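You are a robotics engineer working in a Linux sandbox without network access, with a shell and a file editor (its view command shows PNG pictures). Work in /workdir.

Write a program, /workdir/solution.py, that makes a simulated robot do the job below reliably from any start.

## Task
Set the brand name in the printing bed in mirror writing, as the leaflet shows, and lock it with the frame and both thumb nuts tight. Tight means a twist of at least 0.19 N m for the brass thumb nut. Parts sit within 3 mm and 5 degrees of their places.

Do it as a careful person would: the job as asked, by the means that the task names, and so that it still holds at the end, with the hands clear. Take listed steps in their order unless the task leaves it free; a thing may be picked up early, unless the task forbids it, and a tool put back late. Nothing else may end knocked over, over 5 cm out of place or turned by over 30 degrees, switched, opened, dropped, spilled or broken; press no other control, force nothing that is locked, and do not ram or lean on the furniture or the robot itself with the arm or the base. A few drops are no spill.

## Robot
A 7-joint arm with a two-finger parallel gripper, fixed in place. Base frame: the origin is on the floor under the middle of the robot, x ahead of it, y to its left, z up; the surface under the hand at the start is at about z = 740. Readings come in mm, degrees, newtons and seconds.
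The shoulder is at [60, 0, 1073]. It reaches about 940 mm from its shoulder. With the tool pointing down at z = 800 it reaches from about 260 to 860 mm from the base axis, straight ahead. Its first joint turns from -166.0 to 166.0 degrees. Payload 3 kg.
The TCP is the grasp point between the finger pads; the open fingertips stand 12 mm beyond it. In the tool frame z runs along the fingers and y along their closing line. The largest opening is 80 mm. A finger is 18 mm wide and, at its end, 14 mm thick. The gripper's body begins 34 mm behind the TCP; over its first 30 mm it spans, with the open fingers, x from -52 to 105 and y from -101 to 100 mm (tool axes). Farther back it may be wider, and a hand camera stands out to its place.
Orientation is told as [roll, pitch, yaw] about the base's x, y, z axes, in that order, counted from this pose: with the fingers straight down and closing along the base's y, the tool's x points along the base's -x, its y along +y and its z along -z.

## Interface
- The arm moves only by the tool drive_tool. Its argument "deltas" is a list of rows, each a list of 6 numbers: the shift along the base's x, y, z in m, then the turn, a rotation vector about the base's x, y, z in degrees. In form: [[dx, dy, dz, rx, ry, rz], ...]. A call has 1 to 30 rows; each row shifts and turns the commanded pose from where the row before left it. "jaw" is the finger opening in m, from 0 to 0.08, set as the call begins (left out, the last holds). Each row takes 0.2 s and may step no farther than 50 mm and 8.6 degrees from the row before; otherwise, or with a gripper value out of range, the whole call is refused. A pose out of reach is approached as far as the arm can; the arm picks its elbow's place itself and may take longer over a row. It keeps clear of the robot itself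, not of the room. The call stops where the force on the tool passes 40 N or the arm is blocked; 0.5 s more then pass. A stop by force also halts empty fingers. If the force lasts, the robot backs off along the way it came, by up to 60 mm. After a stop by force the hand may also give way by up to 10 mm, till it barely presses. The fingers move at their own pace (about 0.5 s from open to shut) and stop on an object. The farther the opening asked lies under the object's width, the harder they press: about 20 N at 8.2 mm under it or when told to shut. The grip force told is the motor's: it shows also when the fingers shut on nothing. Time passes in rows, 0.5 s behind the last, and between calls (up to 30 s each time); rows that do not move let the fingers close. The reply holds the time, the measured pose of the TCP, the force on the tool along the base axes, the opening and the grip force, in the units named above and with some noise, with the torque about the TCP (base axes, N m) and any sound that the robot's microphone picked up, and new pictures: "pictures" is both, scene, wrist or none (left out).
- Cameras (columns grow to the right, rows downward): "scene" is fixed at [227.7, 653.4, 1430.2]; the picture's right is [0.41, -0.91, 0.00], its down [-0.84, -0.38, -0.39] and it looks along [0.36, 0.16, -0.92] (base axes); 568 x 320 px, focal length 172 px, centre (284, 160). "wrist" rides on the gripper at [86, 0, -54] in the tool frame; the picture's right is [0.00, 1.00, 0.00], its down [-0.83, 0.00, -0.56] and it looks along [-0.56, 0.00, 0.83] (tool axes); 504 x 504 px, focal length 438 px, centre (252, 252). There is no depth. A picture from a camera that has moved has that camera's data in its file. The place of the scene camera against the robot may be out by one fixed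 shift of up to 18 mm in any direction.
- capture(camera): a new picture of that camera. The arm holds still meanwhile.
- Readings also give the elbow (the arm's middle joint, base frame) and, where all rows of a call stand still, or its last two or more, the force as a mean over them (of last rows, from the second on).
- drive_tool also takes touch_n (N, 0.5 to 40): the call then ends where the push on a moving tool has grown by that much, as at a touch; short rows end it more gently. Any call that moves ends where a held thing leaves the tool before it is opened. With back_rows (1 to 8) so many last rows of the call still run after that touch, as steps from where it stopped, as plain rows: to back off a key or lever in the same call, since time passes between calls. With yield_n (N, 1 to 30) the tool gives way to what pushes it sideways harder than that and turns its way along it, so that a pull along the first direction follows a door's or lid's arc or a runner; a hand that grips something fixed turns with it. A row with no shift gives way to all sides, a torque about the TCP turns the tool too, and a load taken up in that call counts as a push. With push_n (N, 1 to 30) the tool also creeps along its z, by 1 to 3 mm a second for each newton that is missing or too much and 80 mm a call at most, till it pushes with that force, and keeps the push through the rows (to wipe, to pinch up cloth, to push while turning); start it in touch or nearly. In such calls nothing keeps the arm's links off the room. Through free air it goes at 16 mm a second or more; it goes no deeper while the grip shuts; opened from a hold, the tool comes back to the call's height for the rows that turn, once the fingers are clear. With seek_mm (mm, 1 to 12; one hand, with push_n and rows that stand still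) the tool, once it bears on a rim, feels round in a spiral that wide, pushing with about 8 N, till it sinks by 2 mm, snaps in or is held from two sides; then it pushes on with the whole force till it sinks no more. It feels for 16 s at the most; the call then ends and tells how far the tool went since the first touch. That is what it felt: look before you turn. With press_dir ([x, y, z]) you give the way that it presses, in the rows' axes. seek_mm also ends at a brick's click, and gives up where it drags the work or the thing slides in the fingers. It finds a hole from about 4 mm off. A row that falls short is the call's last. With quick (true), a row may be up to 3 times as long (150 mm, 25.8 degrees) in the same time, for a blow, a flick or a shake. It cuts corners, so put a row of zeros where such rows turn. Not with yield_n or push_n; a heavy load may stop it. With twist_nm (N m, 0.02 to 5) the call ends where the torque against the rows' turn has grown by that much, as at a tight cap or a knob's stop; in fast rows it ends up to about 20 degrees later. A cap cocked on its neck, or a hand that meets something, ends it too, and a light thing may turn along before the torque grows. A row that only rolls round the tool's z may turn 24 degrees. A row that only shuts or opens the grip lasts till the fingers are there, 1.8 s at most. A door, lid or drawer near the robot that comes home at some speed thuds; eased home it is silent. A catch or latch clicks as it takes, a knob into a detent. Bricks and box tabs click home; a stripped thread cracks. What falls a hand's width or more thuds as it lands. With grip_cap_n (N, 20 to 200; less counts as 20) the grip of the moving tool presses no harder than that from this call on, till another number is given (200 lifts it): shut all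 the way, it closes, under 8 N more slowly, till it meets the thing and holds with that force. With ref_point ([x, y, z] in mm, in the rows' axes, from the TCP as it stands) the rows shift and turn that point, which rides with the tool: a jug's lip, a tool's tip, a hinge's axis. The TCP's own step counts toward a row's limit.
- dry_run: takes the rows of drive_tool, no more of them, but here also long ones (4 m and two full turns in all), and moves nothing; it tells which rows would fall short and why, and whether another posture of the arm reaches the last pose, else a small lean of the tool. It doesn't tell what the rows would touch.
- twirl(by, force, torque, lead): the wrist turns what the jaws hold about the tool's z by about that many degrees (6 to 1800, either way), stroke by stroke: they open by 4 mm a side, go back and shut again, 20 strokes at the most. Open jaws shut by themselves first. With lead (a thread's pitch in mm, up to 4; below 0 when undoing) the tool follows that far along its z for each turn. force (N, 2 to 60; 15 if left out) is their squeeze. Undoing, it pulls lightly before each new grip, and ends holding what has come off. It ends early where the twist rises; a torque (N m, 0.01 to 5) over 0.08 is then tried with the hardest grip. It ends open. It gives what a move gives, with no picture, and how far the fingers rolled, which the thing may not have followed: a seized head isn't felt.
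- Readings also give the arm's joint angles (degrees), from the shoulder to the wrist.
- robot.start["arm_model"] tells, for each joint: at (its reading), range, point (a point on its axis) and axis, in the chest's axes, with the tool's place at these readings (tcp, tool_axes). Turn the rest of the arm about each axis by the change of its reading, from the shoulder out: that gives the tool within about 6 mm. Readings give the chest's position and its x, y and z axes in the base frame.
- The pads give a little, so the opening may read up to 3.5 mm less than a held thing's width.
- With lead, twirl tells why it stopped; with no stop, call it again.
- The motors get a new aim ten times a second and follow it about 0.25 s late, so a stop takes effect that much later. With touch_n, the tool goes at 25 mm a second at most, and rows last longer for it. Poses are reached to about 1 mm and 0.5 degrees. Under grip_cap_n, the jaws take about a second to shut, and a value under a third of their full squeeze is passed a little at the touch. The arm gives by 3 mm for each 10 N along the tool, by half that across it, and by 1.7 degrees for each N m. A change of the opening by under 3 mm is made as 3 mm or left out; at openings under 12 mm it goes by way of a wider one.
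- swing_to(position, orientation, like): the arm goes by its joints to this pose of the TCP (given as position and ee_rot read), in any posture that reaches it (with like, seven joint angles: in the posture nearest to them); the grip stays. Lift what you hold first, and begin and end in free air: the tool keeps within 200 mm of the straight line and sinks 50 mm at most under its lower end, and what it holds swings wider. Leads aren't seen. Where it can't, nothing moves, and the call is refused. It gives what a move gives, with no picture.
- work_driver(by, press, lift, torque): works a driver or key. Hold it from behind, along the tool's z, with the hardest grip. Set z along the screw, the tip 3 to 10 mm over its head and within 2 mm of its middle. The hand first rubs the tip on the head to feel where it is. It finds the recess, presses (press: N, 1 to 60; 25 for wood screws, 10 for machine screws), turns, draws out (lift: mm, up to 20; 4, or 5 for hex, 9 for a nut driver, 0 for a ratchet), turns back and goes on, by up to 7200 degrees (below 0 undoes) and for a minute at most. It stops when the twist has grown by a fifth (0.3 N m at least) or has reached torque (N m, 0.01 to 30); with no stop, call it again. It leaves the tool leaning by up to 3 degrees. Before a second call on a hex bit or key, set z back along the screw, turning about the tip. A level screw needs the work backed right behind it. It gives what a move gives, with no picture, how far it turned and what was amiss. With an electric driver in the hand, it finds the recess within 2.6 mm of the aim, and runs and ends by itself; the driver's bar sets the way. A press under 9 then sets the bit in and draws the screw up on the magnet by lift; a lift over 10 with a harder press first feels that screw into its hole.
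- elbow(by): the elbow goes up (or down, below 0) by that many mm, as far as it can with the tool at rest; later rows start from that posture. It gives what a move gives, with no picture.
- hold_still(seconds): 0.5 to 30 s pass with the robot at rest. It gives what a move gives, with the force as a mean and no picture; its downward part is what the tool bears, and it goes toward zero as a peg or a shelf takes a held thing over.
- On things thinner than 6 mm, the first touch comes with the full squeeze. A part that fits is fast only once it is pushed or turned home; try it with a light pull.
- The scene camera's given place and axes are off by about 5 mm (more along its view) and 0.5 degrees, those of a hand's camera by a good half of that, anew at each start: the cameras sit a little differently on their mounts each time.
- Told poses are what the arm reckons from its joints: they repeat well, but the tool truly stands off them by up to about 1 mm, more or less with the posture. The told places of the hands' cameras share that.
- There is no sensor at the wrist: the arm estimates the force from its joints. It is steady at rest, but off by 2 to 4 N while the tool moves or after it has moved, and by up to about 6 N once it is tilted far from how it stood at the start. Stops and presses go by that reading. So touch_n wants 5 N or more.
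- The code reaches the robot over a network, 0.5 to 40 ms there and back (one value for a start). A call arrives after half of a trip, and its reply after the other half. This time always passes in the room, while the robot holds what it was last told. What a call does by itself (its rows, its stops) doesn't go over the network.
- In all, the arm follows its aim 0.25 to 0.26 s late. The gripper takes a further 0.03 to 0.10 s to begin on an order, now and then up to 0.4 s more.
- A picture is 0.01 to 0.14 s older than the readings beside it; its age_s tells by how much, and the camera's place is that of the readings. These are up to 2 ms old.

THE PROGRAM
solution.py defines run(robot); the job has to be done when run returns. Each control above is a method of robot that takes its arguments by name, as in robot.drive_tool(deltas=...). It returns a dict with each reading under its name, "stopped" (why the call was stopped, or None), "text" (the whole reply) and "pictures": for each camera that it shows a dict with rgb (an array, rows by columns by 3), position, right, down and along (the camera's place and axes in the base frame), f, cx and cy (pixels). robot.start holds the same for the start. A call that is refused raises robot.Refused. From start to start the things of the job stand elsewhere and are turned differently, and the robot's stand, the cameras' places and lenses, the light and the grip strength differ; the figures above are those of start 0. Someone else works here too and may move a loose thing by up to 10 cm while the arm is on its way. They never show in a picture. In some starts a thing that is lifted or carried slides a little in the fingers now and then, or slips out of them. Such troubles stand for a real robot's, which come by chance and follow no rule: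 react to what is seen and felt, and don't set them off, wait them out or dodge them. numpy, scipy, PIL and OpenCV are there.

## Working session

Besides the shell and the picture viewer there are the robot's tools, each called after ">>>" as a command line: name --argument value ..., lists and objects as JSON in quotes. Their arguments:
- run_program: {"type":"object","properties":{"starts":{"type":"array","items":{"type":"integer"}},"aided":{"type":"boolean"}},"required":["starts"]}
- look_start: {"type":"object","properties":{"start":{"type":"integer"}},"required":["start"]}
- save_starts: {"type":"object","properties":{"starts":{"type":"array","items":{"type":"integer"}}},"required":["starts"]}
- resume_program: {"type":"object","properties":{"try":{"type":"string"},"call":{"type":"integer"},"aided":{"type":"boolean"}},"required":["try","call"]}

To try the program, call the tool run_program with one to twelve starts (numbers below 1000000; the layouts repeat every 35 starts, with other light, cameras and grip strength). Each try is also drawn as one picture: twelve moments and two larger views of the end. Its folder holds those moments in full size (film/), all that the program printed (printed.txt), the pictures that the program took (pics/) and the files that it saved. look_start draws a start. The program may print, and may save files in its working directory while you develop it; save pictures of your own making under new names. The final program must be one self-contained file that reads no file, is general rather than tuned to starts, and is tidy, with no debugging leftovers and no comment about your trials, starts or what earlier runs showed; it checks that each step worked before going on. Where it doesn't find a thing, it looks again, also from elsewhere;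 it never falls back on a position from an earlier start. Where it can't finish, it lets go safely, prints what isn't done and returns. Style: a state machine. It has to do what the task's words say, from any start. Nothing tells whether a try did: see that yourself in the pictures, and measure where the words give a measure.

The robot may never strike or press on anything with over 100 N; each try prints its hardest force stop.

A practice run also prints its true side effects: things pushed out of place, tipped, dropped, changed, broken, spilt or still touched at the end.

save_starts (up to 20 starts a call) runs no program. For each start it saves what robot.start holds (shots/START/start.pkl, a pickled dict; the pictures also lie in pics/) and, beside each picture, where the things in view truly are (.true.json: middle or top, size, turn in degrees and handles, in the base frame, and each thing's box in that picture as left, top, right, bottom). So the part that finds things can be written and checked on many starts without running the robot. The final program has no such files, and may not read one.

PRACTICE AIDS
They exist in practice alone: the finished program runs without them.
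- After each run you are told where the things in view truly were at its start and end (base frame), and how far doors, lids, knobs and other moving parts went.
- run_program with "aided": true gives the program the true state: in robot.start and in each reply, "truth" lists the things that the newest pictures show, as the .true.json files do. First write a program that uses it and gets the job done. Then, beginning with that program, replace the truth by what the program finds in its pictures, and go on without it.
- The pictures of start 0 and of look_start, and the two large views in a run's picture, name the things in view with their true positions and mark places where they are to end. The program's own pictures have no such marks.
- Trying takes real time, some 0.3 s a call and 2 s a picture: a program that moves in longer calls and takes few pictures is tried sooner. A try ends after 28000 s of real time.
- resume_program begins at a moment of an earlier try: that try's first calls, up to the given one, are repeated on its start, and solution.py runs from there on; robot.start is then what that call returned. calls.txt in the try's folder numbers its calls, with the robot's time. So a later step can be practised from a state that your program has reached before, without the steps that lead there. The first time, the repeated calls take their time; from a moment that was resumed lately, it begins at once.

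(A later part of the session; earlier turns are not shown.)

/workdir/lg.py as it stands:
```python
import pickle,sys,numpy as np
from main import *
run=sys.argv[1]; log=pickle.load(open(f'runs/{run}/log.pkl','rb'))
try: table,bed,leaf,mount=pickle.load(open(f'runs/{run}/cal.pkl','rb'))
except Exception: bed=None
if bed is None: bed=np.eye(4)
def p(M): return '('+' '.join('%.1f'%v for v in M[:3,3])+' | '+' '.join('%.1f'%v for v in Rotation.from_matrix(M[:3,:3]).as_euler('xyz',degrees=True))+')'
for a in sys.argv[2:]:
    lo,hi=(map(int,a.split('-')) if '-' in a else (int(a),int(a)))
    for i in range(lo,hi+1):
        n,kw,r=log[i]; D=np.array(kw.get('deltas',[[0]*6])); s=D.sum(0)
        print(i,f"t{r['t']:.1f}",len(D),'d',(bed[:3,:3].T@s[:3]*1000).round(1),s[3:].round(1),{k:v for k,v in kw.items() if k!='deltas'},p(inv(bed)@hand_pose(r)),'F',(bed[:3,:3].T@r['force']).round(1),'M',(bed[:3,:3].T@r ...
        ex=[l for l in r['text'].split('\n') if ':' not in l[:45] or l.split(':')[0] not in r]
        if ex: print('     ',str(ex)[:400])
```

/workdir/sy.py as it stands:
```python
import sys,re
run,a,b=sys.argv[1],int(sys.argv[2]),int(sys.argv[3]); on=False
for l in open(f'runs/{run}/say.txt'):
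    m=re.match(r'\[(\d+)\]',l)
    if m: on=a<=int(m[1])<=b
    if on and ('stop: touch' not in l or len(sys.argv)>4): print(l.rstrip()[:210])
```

```bash
cd /workdir; python3 lg.py 037_start168 325-345 | cut -c1-200; python3 sy.py 037_start168 265 375 | grep -E 'stroke|twist' | cut -c1-220; echo; python3 lg.py 037_start174 326-340 | cut -c1-200;  python3 sy.py 037_start174 245 375 | grep -E 'stroke|twist' | cut -c1-220
```

```text
325 t743.8 1 d [0. 0. 0.] [ -0.1  -0.1 -10. ] {} (129.7 0.1 43.0 | -0.5 0.3 34.2) F [-3.1 -9.6 -0.1] M [ 0.18  0.   -0.02] w 24.1  
326 t745.1 1 d [0. 0. 0.] [0. 0. 0.] {'jaw': 0.037} (129.7 0.1 43.0 | -0.5 0.3 34.2) F [-0.6 -0.  -2.6] M [ 0.03 -0.11 -0.01] w 37.4  
327 t747.7 10 d [0. 0. 0.] [  1.6   1.6 227.7] {} (131.5 2.9 42.7 | 0.1 -0.8 -97.8) F [-0.8 -1.  -0.1] M [-0.01 -0.23  0.04] w 37.4  
328 t748.4 1 d [-0.   0.1  0.7] [ 0.5 -0.5 -0. ] {} (131.4 3.1 44.1 | -0.1 0.0 -98.3) F [-2.  -0.1 -1.2] M [-0.18 -0.19 -0.17] w 37.4  
329 t749.4 1 d [0. 0. 0.] [0. 0. 0.] {'jaw': 0.0, 'grip_cap_n': 30.0} (131.4 3.3 43.7 | -0.1 0.0 -98.3) F [-2.1 -1.4 -1.1] M [-0.03 -0.25 -0.16] w 23.8  
330 t750.1 1 d [ 0.   0.  -0.7] [-0. -0. -0.] {} (131.4 3.3 43.7 | -0.1 0.0 -98.3) F [-1.9 -1.8  1.4] M [-0.06 -0.23 -0.15] w 23.8  
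331 t752.6 10 d [0. 0. 0.] [-2.000e-01  3.000e-01 -2.074e+02] {} (130.1 -0.8 43.6 | 0.1 0.1 54.1) F [ -1.9 -12.7   4. ] M [-0.09 -0.02 -0.03] w 23.8  
332 t753.4 1 d [0. 0. 0.] [ -0.   0. -10.] {} (129.9 -0.6 43.6 | 0.1 0.3 44.3) F [ -2.1 -13.1   3.9] M [0.1  0.04 0.01] w 23.8  
333 t754.1 1 d [0. 0. 0.] [ -0.   0. -10.] {} (129.3 -0.1 43.3 | 0.0 0.2 34.1) F [ -1.6 -12.2   5.1] M [ 0.08  0.21 -0.02] w 23.8  
334 t755.5 1 d [0. 0. 0.] [0. 0. 0.] {'jaw': 0.037} (129.3 -0.2 43.3 | 0.1 0.2 34.0) F [ 0.4 -1.6 -0.6] M [ 0.04 -0.03  0.  ] w 36.7  
335 t758.0 10 d [0. 0. 0.] [  0.7  -0.4 227.7] {} (130.9 2.6 43.0 | 0.0 -0.2 -97.4) F [-2.3 -0.4  0.2] M [-0.13 -0.22  0.11] w 36.7  
336 t758.8 1 d [0.5 0.5 0.3] [ 0.  -0.2  0. ] {} (131.2 3.6 42.8 | -0.1 -0.3 -97.9) F [-2.6 -0.8 -0.5] M [-0.09 -0.39  0.14] w 36.7  
337 t759.7 1 d [0. 0. 0.] [0. 0. 0.] {'jaw': 0.0, 'grip_cap_n': 30.0} (131.3 3.5 42.8 | -0.1 -0.3 -97.9) F [-2.  -0.9 -0.6] M [-0.15 -0.36  0.14] w 24.1  
338 t760.5 1 d [ 0.   0.  -0.7] [ 0. -0.  0.] {} (131.3 3.5 42.8 | -0.1 -0.3 -97.9) F [-1.8 -0.9 -0.6] M [-0.15 -0.36  0.13] w 24.1  
339 t763.0 10 d [0. 0. 0.] [  -1.    -0.3 -207.8] {} (130.6 0.2 42.9 | 0.2 0.6 84.8) F [-0.9 -0.9 -1.4] M [-0.14 -0.35 -0.08] w 24.1 STOP 
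340 t763.7 1 d [0. 0. 0.] [ -0.1  -0.  -10. ] {} (130.2 0.2 42.9 | 0.3 0.6 75.1) F [-2.7 -1.6 -0.2] M [ 0.05 -0.19  0.04] w 24.1  
341 t764.5 1 d [0. 0. 0.] [ -0.1  -0.  -10. ] {} (129.9 0.4 42.9 | 0.3 0.6 64.9) F [-5.  -0.7 -0.8] M [-0.15 -0.13 -0.05] w 24.1  
342 t765.4 1 d [0. 0. 0.] [0. 0. 0.] {'jaw': 0.037} (130.9 0.5 42.9 | 0.3 0.6 64.9) F [-1.  -1.6 -0.9] M [ 0.01 -0.15  0.13] w 37.1  
343 t767.7 9 d [0. 0. 0.] [ 2.300e+00 -1.000e-01  2.021e+02] {} (131.1 -0.2 42.6 | -0.6 -0.4 -92.6) F [-2.  -2.5 -1.2] M [ 0.17 -0.11 -0.04] w 37.1  
344 t768.5 1 d [-0.2  1.5  0.8] [-0.1 -0.7  0. ] {} (130.4 2.0 44.0 | -0.1 -0.2 -93.0) F [-1.8 -1.1 -1.3] M [ 0.01 -0.33  0.05] w 37.1  
345 t769.4 1 d [0. 0. 0.] [0. 0. 0.] {'jaw': 0.0, 'grip_cap_n': 30.0} (130.7 2.0 43.9 | 0.0 -0.2 -93.0) F [-0.3 -1.1 -1.1] M [ 0.   -0.33 -0.02] w 24.1  
[293]     stroke False [24.1, 24.1, 24.1, 24.1, 24.1] [0.13, 0.13, 0.28, 0.15, 0.23] [2.4, 1.4, -0.1] [452.3, 408.2, 786.9] 29.9
[301]     stroke False [23.8, 23.8, 23.8, 23.8, 23.8] [0.09, 0.08, 0.03, -0.03, 0.14] [-2.8, -5.3, 2.2] [451.4, 408.6, 784.2] 30.5
[309]     stroke False [24.1, 24.1, 24.1, 24.1, 24.1] [0.06, 0.06, 0.02, 0.06, 0.07] [-7.4, -2.9, 1.6] [450.5, 408.8, 783.6] 29.9
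[317]     stroke False [23.8, 23.8, 23.8, 23.8, 23.8] [-0.02, -0.01, 0.05, 0.02, 0.02] [-12.3, -5.4, 0.6] [450.1, 408.8, 783.2] 30.2
[325]     stroke False [24.1, 24.1, 24.1, 24.1, 24.1] [0.0, -0.01, -0.07, -0.01, -0.02] [-9.0, -4.5, -0.1] [450.4, 409.0, 784.0] 29.9
[333]     stroke False [23.8, 23.8, 23.8, 23.8, 23.8] [-0.16, -0.15, -0.03, 0.01, -0.02] [-9.8, -7.4, 5.1] [450.0, 409.1, 784.3] 29.9
[341]     stroke False [24.1, 24.1, 24.1, 24.1, 24.1] [0.14, 0.13, -0.08, 0.04, -0.05] [-4.0, 3.1, -0.8] [450.8, 409.1, 783.9] 30.3
[349]     stroke False [24.1, 24.1, 24.1, 24.1, 24.1] [-0.02, -0.02, -0.09, -0.03, 0.07] [-0.1, 1.5, 0.9] [453.9, 409.9, 784.7] 30.0
[357]     stroke False [23.8, 23.8, 23.8, 23.8, 23.8] [0.08, 0.08, -0.06, 0.07, 0.05] [2.0, 3.5, -0.7] [454.8, 409.7, 783.8] 29.9
[365]     stroke False [24.1, 24.1, 24.1, 24.1, 24.1] [-0.07, -0.06, -0.1, -0.03, -0.04] [5.2, 0.8, 0.3] [453.8, 408.6, 784.0] 29.8
[373]     stroke True [23.8, 23.8, 23.8, 24.1, 23.8] [0.02, 0.04, 0.33, 0.19, 0.03] [-1.4, -2.3, -1.3] [451.3, 408.8, 783.9] 30.0

326 t696.3 1 d [ 0.   0.  -0.7] [-0.  0. -0.] {} (130.2 2.7 43.5 | 0.1 0.0 -96.7) F [-5.1  1.2  1. ] M [ 0.07 -0.16 -0.28] w 24.2  
327 t698.6 9 d [0. 0. 0.] [ 1.000e-01 -3.000e-01 -2.036e+02] {} (129.7 1.2 43.0 | -0.2 -0.1 59.1) F [-4.  -2.2  0.1] M [-0.04 -0.03 -0.02] w 24.2  
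328 t699.3 1 d [0. 0. 0.] [  0.  -0. -10.] {} (129.6 1.3 43.0 | -0.2 -0.1 48.9) F [-4.6 -2.6 -0.4] M [-0.12 -0.05  0.03] w 24.2  
329 t700.0 1 d [0. 0. 0.] [  0.  -0. -10.] {} (129.5 1.5 43.0 | -0.2 -0.1 39.2) F [-5.8 -1.6  1.5] M [-0.04 -0.05  0.02] w 24.2  
330 t701.4 1 d [0. 0. 0.] [0. 0. 0.] {'jaw': 0.037} (129.5 1.5 43.0 | -0.2 -0.1 39.2) F [-2.4  0.7  0.7] M [ 0.08 -0.26 -0.05] w 37.2  
331 t703.9 10 d [0. 0. 0.] [ -0.3   0.8 224.8] {} (131.1 2.4 43.2 | 0.3 0.0 -95.3) F [-1.1 -0.5 -1.6] M [ 0.06 -0.11  0.06] w 37.2  
332 t704.6 1 d [-0.2  0.1  0.4] [ 0.2  0.1 -0. ] {} (130.9 2.3 43.2 | 0.2 0.0 -95.8) F [-1.3 -0.6 -1.7] M [ 0.13 -0.06 -0.11] w 37.2  
333 t705.5 1 d [0. 0. 0.] [0. 0. 0.] {'jaw': 0.0, 'grip_cap_n': 30.0} (130.3 2.0 43.0 | 0.2 0.0 -95.8) F [-1.2 -1.2 -2.3] M [ 0.13 -0.01 -0.02] w 23.8  
334 t706.2 1 d [ 0.   0.  -0.7] [ 0.  0. -0.] {} (130.3 2.0 43.0 | 0.2 0.0 -95.8) F [-1.  -0.9 -2. ] M [ 0.09 -0.01 -0.02] w 23.8  
335 t708.0 9 d [0. 0. 0.] [   0.4   -0.5 -204.2] {} (130.0 2.0 42.6 | 0.2 0.2 137.7) F [-0.7 -0.4  1.1] M [0.18 0.01 0.06] w 23.8 STOP 
336 t708.8 1 d [0. 0. 0.] [ -0.  -0. -10.] {} (130.0 2.2 42.6 | 0.1 0.1 127.8) F [-2.5  1.2  1.3] M [0.02 0.06 0.21] w 24.2  
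337 t709.6 1 d [0. 0. 0.] [ -0.  -0. -10.] {} (130.2 2.0 42.6 | 0.2 0.0 117.5) F [-0.5 -0.6  0. ] M [0.22 0.08 0.1 ] w 24.1  
338 t710.5 1 d [0. 0. 0.] [0. 0. 0.] {'jaw': 0.037} (130.3 2.0 42.6 | 0.2 0.0 117.5) F [-0.4 -0.6  0. ] M [0.23 0.08 0.01] w 37.1  
339 t712.4 7 d [0. 0. 0.] [  0.5  -0.  160.5] {} (130.3 2.0 42.6 | -0.2 0.1 -81.6) F [-1.3  0.3 -1.7] M [ 0.01 -0.25 -0.03] w 37.1  
340 t713.1 1 d [-0.1 -0.   0.9] [-0.1 -0.1  0. ] {} (129.7 2.2 43.6 | -0.1 0.2 -82.0) F [-1.1  0.4 -1.4] M [-0.04 -0.11 -0.18] w 37.1  
[257]     stroke False [23.8, 23.8, 23.8, 23.8, 23.8] [0.06, 0.06, 0.09, 0.1, -0.02] [-1.6, 1.9, 0.2] [380.2, 337.7, 786.7] 26.7
[265]     stroke False [24.0, 24.0, 23.8, 23.8, 23.8] [-0.09, -0.07, 0.04, -0.05, -0.07] [-3.6, -3.7, 2.0] [379.5, 338.2, 782.7] 27.1
[273]     stroke False [24.4, 24.4, 24.4, 24.4, 24.4] [0.02, 0.01, -0.06, -0.01, 0.0] [-0.9, 1.6, 0.5] [380.4, 337.8, 782.7] 26.4
[281]     stroke False [23.8, 23.8, 23.8, 23.8, 23.8] [-0.08, -0.06, 0.01, -0.02, -0.12] [-1.0, 0.5, 1.3] [380.3, 337.7, 783.7] 26.7
[289]     stroke False [24.2, 24.2, 24.2, 24.2, 24.2] [-0.17, -0.19, -0.12, 0.0, 0.02] [0.4, 2.6, -0.4] [380.2, 337.8, 783.3] 26.5
[297]     stroke False [24.1, 24.1, 24.1, 24.1, 24.1] [0.0, 0.01, -0.06, 0.12, 0.0] [-1.6, -3.5, -1.1] [380.0, 338.2, 782.8] 27.1
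[305]     stroke False [24.1, 24.1, 24.0, 24.0, 24.0] [-0.06, -0.05, -0.15, -0.17, 0.03] [-0.5, 2.0, -0.3] [380.1, 337.9, 783.1] 27.1
[313]     stroke False [24.0, 24.0, 24.0, 24.0, 24.0] [-0.03, -0.03, 0.05, -0.1, -0.04] [-0.7, -0.7, 1.3] [380.1, 337.8, 783.4] 26.7
[321]     stroke False [24.0, 24.0, 23.8, 23.8, 23.8] [-0.02, -0.03, 0.09, -0.03, -0.03] [-4.5, -0.5, 1.2] [379.6, 338.1, 782.4] 26.8
[329]     stroke False [24.2, 24.2, 24.2, 24.2, 24.2] [-0.28, -0.28, -0.02, 0.03, 0.02] [-5.2, 3.0, 1.5] [379.4, 338.1, 783.2] 26.9
[337]     stroke True [23.8, 23.8, 23.8, 24.2, 24.1] [-0.02, -0.02, 0.06, 0.21, 0.1] [-0.8, -0.1, 0.0] [380.3, 337.9, 782.8] 27.0
[345]     stroke True [24.2, 24.2, 24.4, 23.9, 23.9] [-0.04, -0.11, -0.05, -0.2, 0.25] [1.9, -4.7, -1.1] [380.7, 337.3, 782.7] 27.4
[353]     stroke True [24.0, 24.0, 24.4, 23.9, 24.0] [-0.17, -0.2, 0.07, 0.12, 0.28] [2.6, -2.0, -0.3] [379.8, 337.1, 782.6] 26.8
```

>>> run_program --starts '[142,145,148,151,154,157,160,163,166,169,172,146]' --aided true

```text
start 142: the program ran to its end; ended at 1022 s after 581 calls; force stops 0; side effects: none; picture: runs/038_start142/film.png
truly, at the start (base frame, mm): letter m block middle [173.0, 717.0, 756.0], turned 141.0 degrees; letter a block middle [114.0, 571.0, 756.0], turned -37.0 degrees; letter r block middle [429.0, 277.0, 756.0], turned 43.0 degrees; letter l block middle [396.0, 348.0, 756.0], turned 167.0 degrees; letter i block middle [589.0, 411.0, 756.0], turned -175.0 degrees; letter c block middle [291.0, 369.0, 756.0], turned 98.0 degrees; letter o block middle [237.0, 491.0, 756.0], turned 82.0 degrees; letter t block middle [305.0, 768.0, 756.0], turned -74.0 degrees; locking frame middle [451.0, 616.0, 756.0], turned -34.0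 degrees; brass thumb nut middle [611.0, 495.0, 747.0], turned -90.0 degrees; printing bed middle [359.0, 501.0, 759.0], turned -45.0 degrees
truly, at the end (base frame, mm): letter m block middle [413.0, 447.0, 768.0], turned -45.0 degrees; letter a block middle [393.0, 467.0, 768.0], turned -45.0 degrees; letter r block middle [376.0, 485.0, 768.0], turned -45.0 degrees; letter l block middle [361.0, 500.0, 768.0], turned -45.0 degrees; letter i block middle [349.0, 511.0, 768.0], turned -45.0 degrees; letter c block middle [337.0, 524.0, 768.0], turned -45.0 degrees; letter o block middle [320.0, 540.0, 768.0], turned 135.0 degrees; letter t block middle [304.0, 557.0, 768.0], turned -46.0 degrees; locking frame middle [360.0, 501.0, 764.0], turned 135.0 degrees; brass thumb nut middle [268.0, 593.0, 774.0], turned 58.0 degrees; brass thumb nut middle [451.0, 409.0, 774.0], turned -62.0 degrees; printing bed middle [359.0, 501.0, 759.0], turned -45.0 degrees; frame rest middle [451.0, 616.0, 747.0], turned -34.0 degrees; leaflet middle [665.0, 681.0, 873.0], turned -38.0 degrees
real 1344 cpu 34 calls 582

start 145: the program ran to its end; ended at 1072 s after 583 calls; force stops 0; side effects: none; picture: runs/038_start145/film.png
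truly, at the start (base frame, mm): letter m block middle [204.0, 693.0, 756.0], turned -136.0 degrees; letter a block middle [163.0, 732.0, 756.0], turned -51.0 degrees; letter r block middle [358.0, 457.0, 756.0], turned 169.0 degrees; letter l block middle [399.0, 369.0, 756.0], turned -98.0 degrees; letter i block middle [675.0, 416.0, 756.0], turned 157.0 degrees; letter c block middle [300.0, 509.0, 756.0], turned -88.0 degrees; letter o block middle [531.0, 338.0, 756.0], turned 143.0 degrees; letter t block middle [213.0, 815.0, 756.0], turned 41.0 degrees; locking frame middle [497.0, 610.0, 756.0], turned -30.0 degrees; brass thumb nut middle [596.0, 451.0, 747.0], turned 121.0 degrees
truly, at the end (base frame, mm): letter m block middle [448.0, 482.0, 768.0], turned -45.0 degrees; letter a block middle [428.0, 502.0, 768.0], turned -45.0 degrees; letter r block middle [411.0, 519.0, 768.0], turned -45.0 degrees; letter l block middle [396.0, 535.0, 768.0], turned -45.0 degrees; letter i block middle [384.0, 546.0, 768.0], turned -45.0 degrees; letter c block middle [372.0, 559.0, 768.0], turned -45.0 degrees; letter o block middle [355.0, 575.0, 768.0], turned -45.0 degrees; letter t block middle [339.0, 591.0, 768.0], turned -46.0 degrees; locking frame middle [394.0, 535.0, 764.0], turned 135.0 degrees; brass thumb nut middle [303.0, 628.0, 774.0], turned -88.0 degrees; brass thumb nut middle [486.0, 443.0, 774.0], turned 147.0 degrees; printing bed middle [394.0, 535.0, 759.0], turned -45.0 degrees; frame rest middle [497.0, 609.0, 747.0], turned -30.0 degrees; leaflet middle [633.0, 765.0, 873.0], turned -48.0 degrees
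real 1290 cpu 38 calls 584

start 148: the program ran to its end; ended at 1034 s after 605 calls; force stops 0; side effects: none; picture: runs/038_start148/film.png
truly, at the start (base frame, mm): letter m block middle [297.0, 488.0, 756.0], turned -151.0 degrees; letter a block middle [210.0, 502.0, 756.0], turned 138.0 degrees; letter r block middle [366.0, 430.0, 756.0], turned 67.0 degrees; letter l block middle [595.0, 411.0, 756.0], turned -108.0 degrees; letter i block middle [353.0, 350.0, 756.0], turned -140.0 degrees; letter c block middle [348.0, 829.0, 756.0], turned 21.0 degrees; letter o block middle [509.0, 340.0, 756.0], turned -38.0 degrees; letter t block middle [217.0, 730.0, 756.0], turned 119.0 degrees; locking frame middle [485.0, 583.0, 756.0], turned -42.0 degrees; brass thumb nut middle [147.0, 667.0, 747.0], turned -168.0 degrees; brass thumb nut middle [648.0, 450.0, 747.0], turned -47.0 degrees; printing bed middle [394.0, 536.0, 759.0], turned -45.0 degrees; pour cone middle [20.0, 783.0, 758.0], turned -135.0 degrees; frame rest middle [485.0, 583.0, 747.0], turned -42.0 degrees
truly, at the end (base frame, mm): letter m block middle [448.0, 482.0, 768.0], turned -45.0 degrees; letter a block middle [429.0, 502.0, 768.0], turned -45.0 degrees; letter r block middle [411.0, 519.0, 768.0], turned -45.0 degrees; letter l block middle [396.0, 534.0, 768.0], turned -45.0 degrees; letter i block middle [384.0, 546.0, 768.0], turned -45.0 degrees; letter c block middle [372.0, 559.0, 768.0], turned -45.0 degrees; letter o block middle [356.0, 575.0, 768.0], turned 134.0 degrees; letter t block middle [339.0, 592.0, 768.0], turned -46.0 degrees; locking frame middle [395.0, 536.0, 764.0], turned 135.0 degrees; brass thumb nut middle [303.0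, 628.0, 774.0], turned -158.0 degrees; brass thumb nut middle [486.0, 443.0, 774.0], turned -14.0 degrees; printing bed middle [395.0, 535.0, 759.0], turned -45.0 degrees; frame rest middle [486.0, 583.0, 747.0], turned -42.0 degrees; leaflet middle [641.0, 734.0, 873.0], turned -45.0 degrees
truly, parts that move: light switch rocker turns from -7 (shut) to 7 (open) degrees: 7 at the start, 7 to 7 on the way, 7 at the end
real 1373 cpu 31 calls 606

start 151: the program ran to its end; ended at 899 s after 530 calls; force stops 0; side effects: none; picture: runs/038_start151/film.png
truly, at the start (base frame, mm): letter m block middle [270.0, 395.0, 756.0], turned 151.0 degrees; letter a block middle [184.0, 545.0, 756.0], turned -120.0 degrees; letter r block middle [377.0, 276.0, 756.0], turned -115.0 degrees; letter l block middle [604.0, 373.0, 756.0], turned 142.0 degrees; letter i block middle [662.0, 475.0, 756.0], turned -136.0 degrees; letter c block middle [168.0, 478.0, 756.0], turned 68.0 degrees; letter o block middle [494.0, 193.0, 756.0], turned 144.0 degrees; letter t block middle [97.0, 565.0, 756.0], turned 85.0 degrees; locking frame middle [456.0, 553.0, 756.0], turned -39.0 degrees; brass thumb nut middle [351.0, 372.0, 747.0], turned 99.0 degrees; brass thumb nut middle [685.0, 329.0, 747.0], turned -122.0 degrees; printing bed middle [394.0, 465.0, 759.0], turned -45.0 degrees; frame rest middle [456.0, 553.0, 747.0], turned -39.0 degrees
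truly, at the end (base frame, mm): letter m block middle [448.0, 411.0, 768.0], turned -45.0 degrees; letter a block middle [428.0, 431.0, 768.0], turned -45.0 degrees; letter r block middle [411.0, 448.0, 768.0], turned -45.0 degrees; letter l block middle [395.0, 463.0, 768.0], turned -45.0 degrees; letter i block middle [384.0, 476.0, 768.0], turned -45.0 degrees; letter c block middle [372.0, 488.0, 768.0], turned -46.0 degrees; letter o block middle [355.0, 505.0, 768.0], turned -46.0 degrees; letter t block middle [339.0, 521.0, 768.0], turned -46.0 degrees; locking frame middle [395.0, 465.0, 764.0], turned 135.0 degrees; brass thumb nut middle [302.0, 557.0, 774.0], turned 132.0 degrees; brass thumb nut middle [486.0, 373.0, 774.0], turned -75.0 degrees; printing bed middle [394.0, 465.0, 759.0], turned -45.0 degrees; frame rest middle [456.0, 553.0, 747.0], turned -39.0 degrees; leaflet middle [644.0, 722.0, 873.0], turned -48.0 degrees
truly, parts that move: light switch rocker turns from -7 (shut) to 7 (open) degrees: 7 at the start, 7 to 7 on the way, 7 at the end
real 1138 cpu 27 calls 531

start 154: the program ran to its end; ended at 1027 s after 572 calls; force stops 0; side effects: none; picture: runs/038_start154/film.png
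truly, at the start (base frame, mm): letter m block middle [189.0, 554.0, 756.0], turned 70.0 degrees; letter a block middle [231.0, 472.0, 756.0], turned -170.0 degrees; letter r block middle [589.0, 343.0, 756.0], turned -140.0 degrees; letter l block middle [436.0, 284.0, 756.0], turned -4.0 degrees; letter i block middle [333.0, 358.0, 756.0], turned -137.0 degrees; letter c block middle [284.0, 395.0, 756.0], turned -15.0 degrees; letter o block middle [487.0, 333.0, 756.0], turned -166.0 degrees; letter t block middle [14.0, 757.0, 756.0], turned -141.0 degrees; locking frame middle [468.0, 535.0, 756.0], turned -38.0 degrees; brass thumb nut middle [109.0, 578.0, 747.0], turned -55.0 degrees; printing bed middle [324.0, 536.0, 759.0], turned -45.0 degrees; frame rest middle [405.0, 617.0, 747.0], turned -45.0 degrees; pour cone middle [-51.0, 783.0, 758.0], turned -135.0 degrees
truly, at the end (base frame, mm): letter m block middle [377.0, 481.0, 768.0], turned -46.0 degrees; letter a block middle [357.0, 501.0, 768.0], turned -46.0 degrees; letter r block middle [340.0, 518.0, 768.0], turned -46.0 degrees; letter l block middle [325.0, 534.0, 768.0], turned -46.0 degrees; letter i block middle [313.0, 546.0, 768.0], turned -46.0 degrees; letter c block middle [301.0, 558.0, 768.0], turned -46.0 degrees; letter o block middle [285.0, 575.0, 768.0], turned -46.0 degrees; letter t block middle [269.0, 591.0, 768.0], turned -46.0 degrees; locking frame middle [323.0, 535.0, 764.0], turned 135.0 degrees; brass thumb nut middle [415.0, 442.0, 774.0], turned 128.0 degrees; brass thumb nut middle [233.0, 628.0, 774.0], turned 12.0 degrees; printing bed middle [324.0, 535.0, 759.0], turned -46.0 degrees; frame rest middle [405.0, 617.0, 747.0], turned -45.0 degrees;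 leaflet middle [548.0, 806.0, 873.0], turned -46.0 degrees
real 1253 cpu 35 calls 573

start 157: the program ran to its end; ended at 1081 s after 567 calls; force stops 0; side effects: none; picture: runs/038_start157/film.png
truly, at the start (base frame, mm): letter m block middle [141.0, 751.0, 756.0], turned 134.0 degrees; letter a block middle [-10.0, 612.0, 756.0], turned 88.0 degrees; letter r block middle [426.0, 267.0, 756.0], turned 10.0 degrees; letter l block middle [301.0, 332.0, 756.0], turned 112.0 degrees; letter i block middle [528.0, 392.0, 756.0], turned 173.0 degrees; letter c block middle [223.0, 740.0, 756.0], turned 38.0 degrees; letter o block middle [136.0, 466.0, 756.0], turned 57.0 degrees; letter t block middle [213.0, 445.0, 756.0], turned 119.0 degrees; locking frame middle [377.0, 607.0, 756.0], turned 130.0 degrees; brass thumb nut middle [105.0, 547.0, 747.0], turned -176.0 degrees; brass thumb nut middle [489.0, 288.0, 747.0], turned 169.0 degrees; printing bed middle [288.0, 501.0, 759.0], turned -45.0 degrees; frame rest middle [371.0, 583.0, 747.0], turned -42.0 degrees; leaflet middle [562.0, 701.0, 873.0], turned -40.0 degrees
truly, at the end (base frame, mm): letter m block middle [341.0, 447.0, 768.0], turned -45.0 degrees; letter a block middle [321.0, 466.0, 768.0], turned -45.0 degrees; letter r block middle [304.0, 484.0, 768.0], turned -45.0 degrees; letter l block middle [289.0, 499.0, 768.0], turned -45.0 degrees; letter i block middle [277.0, 511.0, 768.0], turned -45.0 degrees; letter c block middle [265.0, 523.0, 768.0], turned -45.0 degrees; letter o block middle [248.0, 540.0, 768.0], turned 135.0 degrees; letter t block middle [232.0, 556.0, 768.0], turned -45.0 degrees; locking frame middle [288.0, 500.0, 764.0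], turned 135.0 degrees; brass thumb nut middle [196.0, 593.0, 774.0], turned 31.0 degrees; brass thumb nut middle [379.0, 408.0, 774.0], turned -165.0 degrees; printing bed middle [288.0, 500.0, 759.0], turned -45.0 degrees; frame rest middle [371.0, 583.0, 747.0], turned -42.0 degrees; leaflet middle [562.0, 701.0, 873.0], turned -40.0 degrees
real 1367 cpu 35 calls 568

start 160: the program ran to its end; ended at 1047 s after 599 calls; force stops 2, the hardest at 40 N; side effects: none; picture: runs/038_start160/film.png
truly, at the start (base frame, mm): letter m block middle [84.0, 654.0, 756.0], turned 93.0 degrees; letter a block middle [-23.0, 620.0, 756.0], turned 73.0 degrees; letter r block middle [124.0, 454.0, 756.0], turned 170.0 degrees; letter l block middle [380.0, 298.0, 756.0], turned -5.0 degrees; letter i block middle [255.0, 286.0, 756.0], turned 1.0 degrees; letter c block middle [102.0, 793.0, 756.0], turned -93.0 degrees; letter o block middle [453.0, 347.0, 756.0], turned -63.0 degrees; letter t block middle [50.0, 499.0, 756.0], turned 135.0 degrees; locking frame middle [337.0, 516.0, 756.0], turned -46.0 degrees; brass thumb nut middle [199.0, 394.0, 747.0], turned 30.0 degrees; printing bed middle [253.0, 465.0, 759.0], turned -45.0 degrees; frame rest middle [337.0, 516.0, 747.0], turned -46.0 degrees; pour cone middle [-122.0, 713.0, 758.0], turned -135.0 degrees; corner post middle [-58.0, 791.0, 775.0], turned -45.0 degrees
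truly, at the end (base frame, mm): letter m block middle [307.0, 412.0, 768.0], turned -45.0 degrees; letter a block middle [287.0, 432.0, 768.0], turned -45.0 degrees; letter r block middle [270.0, 449.0, 768.0], turned -45.0 degrees; letter l block middle [255.0, 464.0, 768.0], turned -45.0 degrees; letter i block middle [243.0, 476.0, 768.0], turned 135.0 degrees; letter c block middle [230.0, 488.0, 768.0], turned -45.0 degrees; letter o block middle [214.0, 505.0, 768.0], turned -45.0 degrees; letter t block middle [198.0, 521.0, 768.0], turned -45.0 degrees; locking frame middle [254.0, 465.0, 764.0], turned -45.0 degrees; brass thumb nut middle [161.0, 557.0, 774.0], turned -150.0 degrees; brass thumb nut middle [345.0, 373.0, 774.0], turned 56.0 degrees; printing bed middle [253.0, 465.0, 759.0], turned -45.0 degrees; frame rest middle [337.0, 515.0, 747.0], turned -46.0 degrees; leaflet middle [409.0, 726.0, 873.0], turned -36.0 degrees
real 1268 cpu 34 calls 600

start 163: the program ran to its end; ended at 1133 s after 621 calls; force stops 0; side effects: none; picture: runs/038_start163/film.png
truly, at the start (base frame, mm): letter m block middle [358.0, 572.0, 756.0], turned 177.0 degrees; letter a block middle [483.0, 453.0, 756.0], turned 105.0 degrees; letter r block middle [549.0, -94.0, 756.0], turned 123.0 degrees; letter l block middle [589.0, -24.0, 756.0], turned -49.0 degrees; letter i block middle [376.0, 30.0, 756.0], turned 94.0 degrees; letter c block middle [403.0, 205.0, 756.0], turned -71.0 degrees; letter o block middle [473.0, -77.0, 756.0], turned -101.0 degrees; letter t block middle [393.0, 280.0, 756.0], turned 44.0 degrees; locking frame middle [613.0, 263.0, 756.0], turned -95.0 degrees; brass thumb nut middle [704.0,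 -71.0, 747.0], turned 42.0 degrees; printing bed middle [508.0, 200.0, 759.0], turned -90.0 degrees
truly, at the end (base frame, mm): letter m block middle [508.0, 124.0, 768.0], turned -90.0 degrees; letter a block middle [508.0, 152.0, 768.0], turned -90.0 degrees; letter r block middle [508.0, 177.0, 768.0], turned -90.0 degrees; letter l block middle [508.0, 198.0, 768.0], turned -90.0 degrees; letter i block middle [508.0, 215.0, 768.0], turned 90.0 degrees; letter c block middle [508.0, 232.0, 768.0], turned -90.0 degrees; letter o block middle [508.0, 256.0, 768.0], turned -90.0 degrees; letter t block middle [508.0, 278.0, 768.0], turned -90.0 degrees; locking frame middle [508.0, 199.0, 764.0], turned -90.0 degrees; brass thumb nut middle [508.0, 330.0, 774.0], turned 39.0 degrees; brass thumb nut middle [507.0, 70.0, 774.0], turned -37.0 degrees; printing bed middle [508.0, 200.0, 759.0], turned -90.0 degrees; frame rest middle [613.0, 262.0, 747.0], turned -95.0 degrees; leaflet middle [790.0, 236.0, 873.0], turned -91.0 degrees
truly, parts that move: light switch rocker turns from -7 (shut) to 7 (open) degrees: 7 at the start, 7 to 7 on the way, 7 at the end
real 1348 cpu 40 calls 622

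start 166: the program ran to its end; ended at 1058 s after 590 calls; force stops 0; side effects: none; picture: runs/038_start166/film.png
truly, at the start (base frame, mm): letter m block middle [54.0, 689.0, 756.0], turned 176.0 degrees; letter a block middle [-73.0, 643.0, 756.0], turned 58.0 degrees; letter r block middle [463.0, 409.0, 756.0], turned 82.0 degrees; letter l block middle [376.0, 378.0, 756.0], turned -106.0 degrees; letter i block middle [528.0, 518.0, 756.0], turned 135.0 degrees; letter c block middle [233.0, 421.0, 756.0], turned -170.0 degrees; letter o block middle [158.0, 442.0, 756.0], turned 53.0 degrees; letter t block middle [98.0, 506.0, 756.0], turned 3.0 degrees; locking frame middle [215.0, 804.0, 752.0], turned 128.0 degrees; brass thumb nut middle [8.0, 751.0, 747.0], turned -5.0 degrees; brass thumb nut middle [356.0, 260.0, 747.0], turned -71.0 degrees; printing bed middle [253.0, 536.0, 759.0], turned -45.0 degrees
truly, at the end (base frame, mm): letter m block middle [306.0, 481.0, 768.0], turned -45.0 degrees; letter a block middle [286.0, 501.0, 768.0], turned -45.0 degrees; letter r block middle [269.0, 518.0, 768.0], turned -45.0 degrees; letter l block middle [254.0, 533.0, 768.0], turned -45.0 degrees; letter i block middle [242.0, 545.0, 768.0], turned 135.0 degrees; letter c block middle [230.0, 558.0, 768.0], turned -45.0 degrees; letter o block middle [214.0, 574.0, 768.0], turned 135.0 degrees; letter t block middle [197.0, 590.0, 768.0], turned -46.0 degrees; locking frame middle [254.0, 534.0, 764.0], turned -45.0 degrees; brass thumb nut middle [162.0, 627.0, 774.0], turned 51.0 degrees; brass thumb nut middle [344.0, 442.0, 774.0], turned -45.0 degrees; printing bed middle [253.0, 534.0, 759.0], turned -45.0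 degrees; frame rest middle [350.0, 656.0, 747.0], turned -46.0 degrees; leaflet middle [508.0, 746.0, 873.0], turned -45.0 degrees
truly, parts that move: light switch rocker turns from -7 (shut) to 7 (open) degrees: 7 at the start, 7 to 7 on the way, 7 at the end
real 1299 cpu 36 calls 591

start 169: the program ran to its end; ended at 942 s after 545 calls; force stops 1, the hardest at 40 N; side effects: none; picture: runs/038_start169/film.png
truly, at the start (base frame, mm): letter m block middle [294.0, 374.0, 756.0], turned -98.0 degrees; letter a block middle [210.0, 373.0, 756.0], turned -45.0 degrees; letter r block middle [396.0, 275.0, 756.0], turned 57.0 degrees; letter l block middle [283.0, 303.0, 756.0], turned -137.0 degrees; letter i block middle [453.0, 162.0, 756.0], turned -95.0 degrees; letter c block middle [166.0, 744.0, 756.0], turned -17.0 degrees; letter o block middle [557.0, 346.0, 756.0], turned 84.0 degrees; letter t block middle [86.0, 785.0, 756.0], turned 47.0 degrees; locking frame middle [416.0, 552.0, 756.0], turned -43.0 degrees; brass thumb nut middle [222.0, 648.0, 747.0], turned -82.0 degrees; brass thumb nut middle [519.0, 194.0, 747.0], turned 151.0 degrees
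truly, at the end (base frame, mm): letter m block middle [376.0, 411.0, 768.0], turned -46.0 degrees; letter a block middle [356.0, 431.0, 768.0], turned -46.0 degrees; letter r block middle [339.0, 449.0, 768.0], turned -46.0 degrees; letter l block middle [324.0, 464.0, 768.0], turned -46.0 degrees; letter i block middle [313.0, 476.0, 768.0], turned -46.0 degrees; letter c block middle [300.0, 488.0, 768.0], turned -46.0 degrees; letter o block middle [284.0, 505.0, 768.0], turned 134.0 degrees; letter t block middle [268.0, 521.0, 768.0], turned -46.0 degrees; locking frame middle [323.0, 464.0, 764.0], turned 134.0 degrees; brass thumb nut middle [414.0, 372.0, 774.0], turned -96.0 degrees; brass thumb nut middle [232.0, 558.0, 774.0], turned -144.0 degrees; printing bed middle [323.0, 465.0, 759.0], turned -46.0 degrees; frame rest middle [416.0, 552.0, 747.0], turned -43.0 degrees; leaflet middle [558.0, 707.0, 873.0], turned -56.0 degrees
real 1199 cpu 30 calls 546

start 172: the program ran to its end; ended at 1023 s after 559 calls; force stops 0; side effects: none; picture: runs/038_start172/film.png
truly, at the start (base frame, mm): letter m block middle [154.0, 676.0, 756.0], turned 122.0 degrees; letter a block middle [301.0, 757.0, 756.0], turned 63.0 degrees; letter r block middle [460.0, 350.0, 756.0], turned -27.0 degrees; letter l block middle [376.0, 352.0, 756.0], turned -71.0 degrees; letter i block middle [413.0, 411.0, 756.0], turned 100.0 degrees; letter c block middle [270.0, 452.0, 756.0], turned 153.0 degrees; letter o block middle [524.0, 318.0, 756.0], turned 15.0 degrees; letter t block middle [191.0, 784.0, 756.0], turned 80.0 degrees; locking frame middle [461.0, 693.0, 756.0], turned -46.0 degrees; brass thumb nut middle [595.0,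 404.0, 747.0], turned 173.0 degrees; printing bed middle [394.0, 536.0, 759.0], turned -45.0 degrees
truly, at the end (base frame, mm): letter m block middle [447.0, 481.0, 768.0], turned -45.0 degrees; letter a block middle [428.0, 501.0, 768.0], turned -45.0 degrees; letter r block middle [411.0, 519.0, 768.0], turned -45.0 degrees; letter l block middle [395.0, 534.0, 768.0], turned -45.0 degrees; letter i block middle [384.0, 546.0, 768.0], turned 135.0 degrees; letter c block middle [372.0, 558.0, 768.0], turned -45.0 degrees; letter o block middle [355.0, 574.0, 768.0], turned 135.0 degrees; letter t block middle [339.0, 591.0, 768.0], turned -45.0 degrees; locking frame middle [395.0, 535.0, 764.0], turned -46.0 degrees; brass thumb nut middle [303.0, 628.0, 774.0], turned 135.0 degrees; brass thumb nut middle [485.0, 443.0, 774.0], turned 76.0 degrees; printing bed middle [394.0, 535.0, 759.0], turned -45.0 degrees; frame rest middle [453.0, 654.0, 747.0], turned -41.0 degrees; leaflet middle [565.0, 824.0, 873.0], turned -40.0 degrees
truly, parts that move: light switch rocker turns from -7 (shut) to 7 (open) degrees: 7 at the start, 7 to 7 on the way, 7 at the end
real 1288 cpu 33 calls 560

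start 146: the program ran to its end; ended at 940 s after 538 calls; force stops 0; side effects: none; picture: runs/038_start146/film.png
truly, at the start (base frame, mm): letter m block middle [579.0, 491.0, 756.0], turned 15.0 degrees; letter a block middle [604.0, 600.0, 756.0], turned -161.0 degrees; letter r block middle [496.0, 251.0, 756.0], turned -171.0 degrees; letter l block middle [728.0, 23.0, 756.0], turned 18.0 degrees; letter i block middle [623.0, 36.0, 756.0], turned -151.0 degrees; letter c block middle [508.0, 458.0, 756.0], turned 133.0 degrees; letter o block middle [533.0, 364.0, 756.0], turned -160.0 degrees; letter t block middle [495.0, 97.0, 756.0], turned -4.0 degrees; locking frame middle [717.0, 400.0, 751.0], turned -97.0 degrees; brass thumb nut middle [687.0, 83.0, 747.0], turned 34.0 degrees; printing bed middle [608.0, 250.0, 759.0], turned -90.0 degrees
truly, at the end (base frame, mm): letter m block middle [607.0, 174.0, 768.0], turned -90.0 degrees; letter a block middle [608.0, 202.0, 768.0], turned -90.0 degrees; letter r block middle [608.0, 226.0, 768.0], turned -90.0 degrees; letter l block middle [608.0, 248.0, 768.0], turned -90.0 degrees; letter i block middle [608.0, 264.0, 768.0], turned -90.0 degrees; letter c block middle [608.0, 282.0, 768.0], turned -90.0 degrees; letter o block middle [607.0, 305.0, 768.0], turned -90.0 degrees; letter t block middle [608.0, 328.0, 768.0], turned -90.0 degrees; locking frame middle [608.0, 250.0, 764.0], turned 90.0 degrees; brass thumb nut middle [608.0, 379.0, 774.0], turned -106.0 degrees; brass thumb nut middle [607.0, 119.0, 774.0], turned 60.0 degrees; printing bed middle [607.0, 249.0, 759.0], turned -90.0 degrees; frame rest middle [719.0, 293.0, 747.0], turned -100.0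 degrees; leaflet middle [956.0, 278.0, 873.0], turned -84.0 degrees
real 1254 cpu 27 calls 539
```

```bash
cd /workdir; grep -E '!!|NO|jiggle|SEARCH|silh|stop: [^t]' runs/038*/say.txt | grep -v 'SEARCH frame' | sed 's/runs.038_start//; s/.say.txt//; s/the commanded pose is now the measured one//' | cut -c1-200; grep -h twist runs/03[78]*/say.txt | cut -c1-120; grep -c 'TIGHTEN' runs/03[78]*/say.txt
```

```text
142:[57]     stop: stopped in row 6: the held thing left the tool;  [113.5, 571.7, 829.3] [0.3, -0.5, 1.1] 0.0 
142:[57]   !! Setback the part 'A' wasn't lifted
142:[60] SEARCH A t=144
142:[70]   !! Setback the part 'A' isn't where it was
142:[73] SEARCH A t=183
145:[61]     stop: stopped in row 16: the held thing left the tool;  [407.7, 519.6, 826.7] [-0.5, 1.0, 0.4] 0.0 
145:[61]   !! Setback the arm was stopped on its way
145:[64] SEARCH A t=147
145:[70]     silhouette 4 like 0.98 tilt 90
145:[82] SEARCH A t=202
145:[87]     silhouette 4 like 0.89 tilt 91
145:[105]     stop: stopped in row 5: the held thing left the tool;  [215.3, 561.3, 818.4] [1.8, 0.5, -0.4] 0.0 
145:[105]   !! Setback the part 'A' wasn't lifted
145:[108] SEARCH A t=274
148:[239]     jiggle
151:[372]   !! Setback the part 'second nut' isn't where it was
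151:[375] SEARCH second nut t=685
154:[31]   !! Setback the part 'M' wasn't gripped
154:[34] SEARCH M t=94
154:[102]     stop: stopped in row 6: the held thing left the tool;  [398.5, 365.8, 828.4] [0.5, -1.4, -0.1] 0.0 
154:[102]   !! Setback the arm was stopped on its way
154:[105] SEARCH L t=266
157:[28]   !! Setback the part 'M' isn't where it was
157:[31] SEARCH M t=82
157:[45]     stop: stopped in row 5: the held thing left the tool;  [163.6, 817.9, 822.5] [0.1, 0.2, 1.1] 0.0 
157:[45]   !! Setback the part 'M' wasn't lifted
157:[48] SEARCH M t=126
160:[72]     stop: stopped in row 6: the held thing left the tool;  [56.0, 574.0, 829.0] [-2.2, 1.3, -0.8] 0.0 
160:[72]   !! Setback the arm was stopped on its way
160:[75] SEARCH A t=185
160:[273]     stop: stopped in row 8: the force on the tool passed its limit at 40 N (the readings are from after the stop); the c [264.5, 455.0, 774.6] [-1.8, 2.1, 1.1] 55.6 
160:[535]     stop: stopped in row 9: the force on the tool passed its limit at 40 N (the readings are from after the stop); the c [161.1, 556.6, 782.9] [-2.0, 1.8, 0.0] 23.7 
163:[30]   !! Setback the part 'M' isn't where it was
163:[33] SEARCH M t=88
163:[61]     stop: stopped in row 11: the held thing left the tool;  [465.1, 343.1, 828.1] [-0.1, 0.9, 1.7] 0.0 
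163:[61]   !! Setback the arm was stopped on its way
163:[64] SEARCH M t=169
163:[113]     stop: stopped in row 5: the held thing left the tool;  [483.8, 453.4, 819.4] [-1.2, 0.6, -2.6] 0.0 
163:[113]   !! Setback the part 'A' wasn't lifted
163:[116] SEARCH A t=285
166:[237]   !! Setback the hand met something over the part 'frame'
166:[428]     stop: stopped in row 10: the held thing left the tool;  [145.3, 641.6, 814.2] [0.2, 1.3, 2.7] 0.0 
166:[428]   !! Setback the arm was stopped on its way
166:[431] SEARCH second nut t=842
169:[223]     stop: stopped in row 9: the force on the tool passed its limit at 40 N (the readings are from after the stop); the c [335.5, 453.3, 774.7] [1.1, 2.7, -1.7] 55.6 
172:[225] SEARCH first nut t=542
172:[225]     silhouette 0 None
[383]     twist 0.23 0.18 0.27 0.04 0.11 0.10 0.22 0.27 0.10 0.12 0.29 0.17 26.6
[539]     twist 0.01 -0.04 0.20 0.13 0.04 0.10 0.26 -0.09 0.34 0.41 0.14 0.06 23.6
[423]     twist -0.02 0.25 0.29 0.28 0.24 0.05 -0.13 0.14 0.34 0.23 0.15 0.06 33.4
[576]     twist -0.01 0.19 0.31 0.20 0.21 0.09 -0.01 0.17 0.25 0.24 0.08 0.14 32.6
[401]     twist 0.13 0.13 0.14 0.03 0.02 0.21 0.16 0.12 0.09 0.10 0.09 0.37 28.0
[562]     twist 0.35 0.17 0.15 0.13 -0.01 0.10 0.22 0.36 0.20 0.03 0.01 0.10 27.9
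[387]     twist 0.04 0.05 0.28 0.26 0.14 0.13 0.06 0.04 0.22 0.21 0.16 0.07 22.6
[544]     twist 0.32 0.13 0.19 0.12 -0.08 0.20 0.26 0.22 0.15 0.16 0.00 0.16 23.3
[455]     twist 0.33 -0.03 -0.03 0.34 0.20 0.28 0.15 0.07 0.05 0.27 0.20 0.04 25.2
[603]     twist 0.19 0.20 0.08 0.17 0.26 0.21 0.08 0.12 0.05 0.07 0.32 0.15 25.3
[364]     twist 0.07 0.07 0.28 0.20 0.17 0.15 0.03 0.11 0.30 0.21 0.13 0.16 24.5
[520]     twist 0.06 0.05 -0.03 0.30 0.23 0.21 0.16 0.03 0.03 0.21 0.16 0.15 25.0
[451]     twist 0.02 0.32 0.18 0.34 -0.02 0.06 0.26 0.07 0.18 -0.01 0.05 0.17 26.4
[604]     twist 0.00 0.17 0.16 -0.01 0.08 0.03 -0.05 0.12 0.21 0.19 0.06 0.15 26.6
[377]     twist 0.17 0.22 0.37 0.13 0.26 0.17 -0.03 0.35 0.31 0.23 0.28 0.20 30.4
[546]     twist 0.15 0.18 0.07 0.16 0.27 0.18 0.16 0.17 0.10 0.25 0.36 0.42 30.0
[363]     twist 0.09 0.21 0.18 0.15 0.20 0.05 0.04 0.22 0.21 0.22 0.18 0.08 27.2
[526]     twist 0.08 0.08 0.09 0.03 0.34 0.15 0.09 0.07 0.08 0.04 0.20 0.16 25.0
[428]     twist 0.26 -0.03 0.16 0.14 0.07 0.27 0.29 0.19 0.17 0.14 0.04 0.22 30.0
[590]     twist 0.31 0.28 0.00 0.00 0.03 0.35 0.29 0.15 0.13 0.15 0.06 0.27 30.3
[372]     twist 0.10 0.05 -0.04 0.30 0.20 0.15 0.07 0.09 -0.09 0.18 0.28 0.18 25.9
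[527]     twist 0.06 0.17 0.12 0.14 0.15 -0.03 -0.08 0.26 0.22 0.13 0.12 0.02 25.9
[392]     twist -0.11 0.01 0.17 0.19 0.24 0.10 -0.08 0.17 0.17 0.17 0.11 0.06 27.2
[551]     twist 0.19 0.04 0.18 0.22 0.19 0.11 -0.03 -0.09 0.30 0.25 0.17 0.24 26.8
[421]     twist 0.03 -0.01 0.21 0.28 0.23 0.10 -0.02 0.01 0.17 0.25 0.11 0.07 28.0
[574]     twist 0.05 -0.04 0.15 0.29 0.22 0.17 0.02 0.01 0.14 0.29 0.25 0.08 28.8
[429]     twist 0.24 0.14 0.17 0.21 0.25 0.25 0.16 0.00 0.00 0.20 0.31 0.26 28.9
[577]     twist 0.04 0.16 0.39 0.27 0.18 0.15 0.09 0.13 0.37 0.11 0.22 0.06 27.9
[384]     twist 0.05 -0.09 0.13 0.21 0.17 0.08 0.00 -0.03 0.22 0.18 0.14 0.05 22.5
[532]     twist 0.12 0.12 0.04 0.07 0.13 0.20 0.14 0.15 0.10 -0.05 0.06 0.21 22.5
[403]     twist 0.22 0.13 0.12 0.09 0.03 0.12 0.20 0.10 0.12 0.06 0.01 0.10 21.4
[554]     twist 0.13 0.08 -0.01 -0.07 0.18 0.17 0.11 0.08 -0.03 -0.03 0.17 0.15 22.1
[598]     twist 0.09 0.06 -0.07 0.04 0.18 0.23 0.15 0.08 -0.03 -0.03 0.11 0.14 21.7
[364]     twist 0.28 0.24 0.15 0.13 0.42 0.19 0.25 0.07 0.06 0.16 0.24 0.19 27.7
[523]     twist 0.10 0.32 0.22 0.14 0.07 -0.06 0.06 0.40 0.17 0.17 0.12 0.05 28.3
[406]     twist 0.32 0.34 0.22 0.11 0.14 0.15 0.31 0.26 0.28 0.17 0.13 -0.04 31.1
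[566]     twist 0.17 0.29 0.16 0.22 0.03 -0.07 0.34 0.35 0.25 0.12 0.17 0.01 31.8
[401]     twist 0.04 0.28 0.20 0.20 0.13 0.07 0.18 0.23 0.15 0.07 0.15 0.10 25.7
[560]     twist 0.10 0.04 0.16 0.30 0.15 0.20 0.10 0.01 0.09 0.22 0.24 0.16 23.6
[434]     twist 0.20 0.12 0.04 0.26 0.26 0.22 0.15 0.16 -0.04 0.30 0.30 0.33 33.0
[592]     twist 0.26 0.09 0.11 0.05 0.20 0.23 0.25 0.24 0.11 -0.01 0.18 0.13 33.1
[457]     twist -0.04 0.19 0.34 0.19 0.14 0.13 0.02 0.13 0.35 0.17 0.20 0.09 29.9
[614]     twist -0.05 0.15 0.28 0.38 0.15 0.03 -0.01 0.22 0.23 0.34 0.11 0.06 30.0
[414]     twist 0.05 0.26 0.32 0.15 0.11 0.08 0.05 0.19 0.33 0.24 0.06 0.10 27.8
[583]     twist 0.28 0.27 0.23 0.18 0.13 0.02 0.19 0.19 0.17 0.09 0.07 0.00 28.4
[382]     twist 0.16 0.13 0.12 0.12 0.32 0.25 0.16 0.14 0.04 0.12 0.32 0.23 27.2
[538]     twist -0.04 -0.01 0.19 0.26 0.11 0.11 0.04 0.02 0.14 0.28 0.24 0.10 26.9
[389]     twist 0.14 0.19 0.27 0.39 0.25 0.16 0.03 0.20 0.23 0.26 0.18 0.14 28.1
[552]     twist 0.14 0.14 0.20 0.10 -0.12 0.23 0.29 0.14 0.09 0.07 0.03 0.16 28.3
runs/037_start141/say.txt:2
runs/037_start144/say.txt:2
runs/037_start147/say.txt:2
runs/037_start150/say.txt:2
runs/037_start153/say.txt:2
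runs/037_start156/say.txt:2
runs/037_start159/say.txt:2
runs/037_start162/say.txt:2
runs/037_start165/say.txt:2
runs/037_start168/say.txt:2
runs/037_start171/say.txt:2
runs/037_start174/say.txt:2
runs/038_start142/say.txt:2
runs/038_start145/say.txt:2
runs/038_start146/say.txt:2
runs/038_start148/say.txt:2
runs/038_start151/say.txt:2
runs/038_start154/say.txt:2
runs/038_start157/say.txt:2
runs/038_start160/say.txt:2
runs/038_start163/say.txt:2
runs/038_start166/say.txt:2
runs/038_start169/say.txt:2
runs/038_start172/say.txt:2
```

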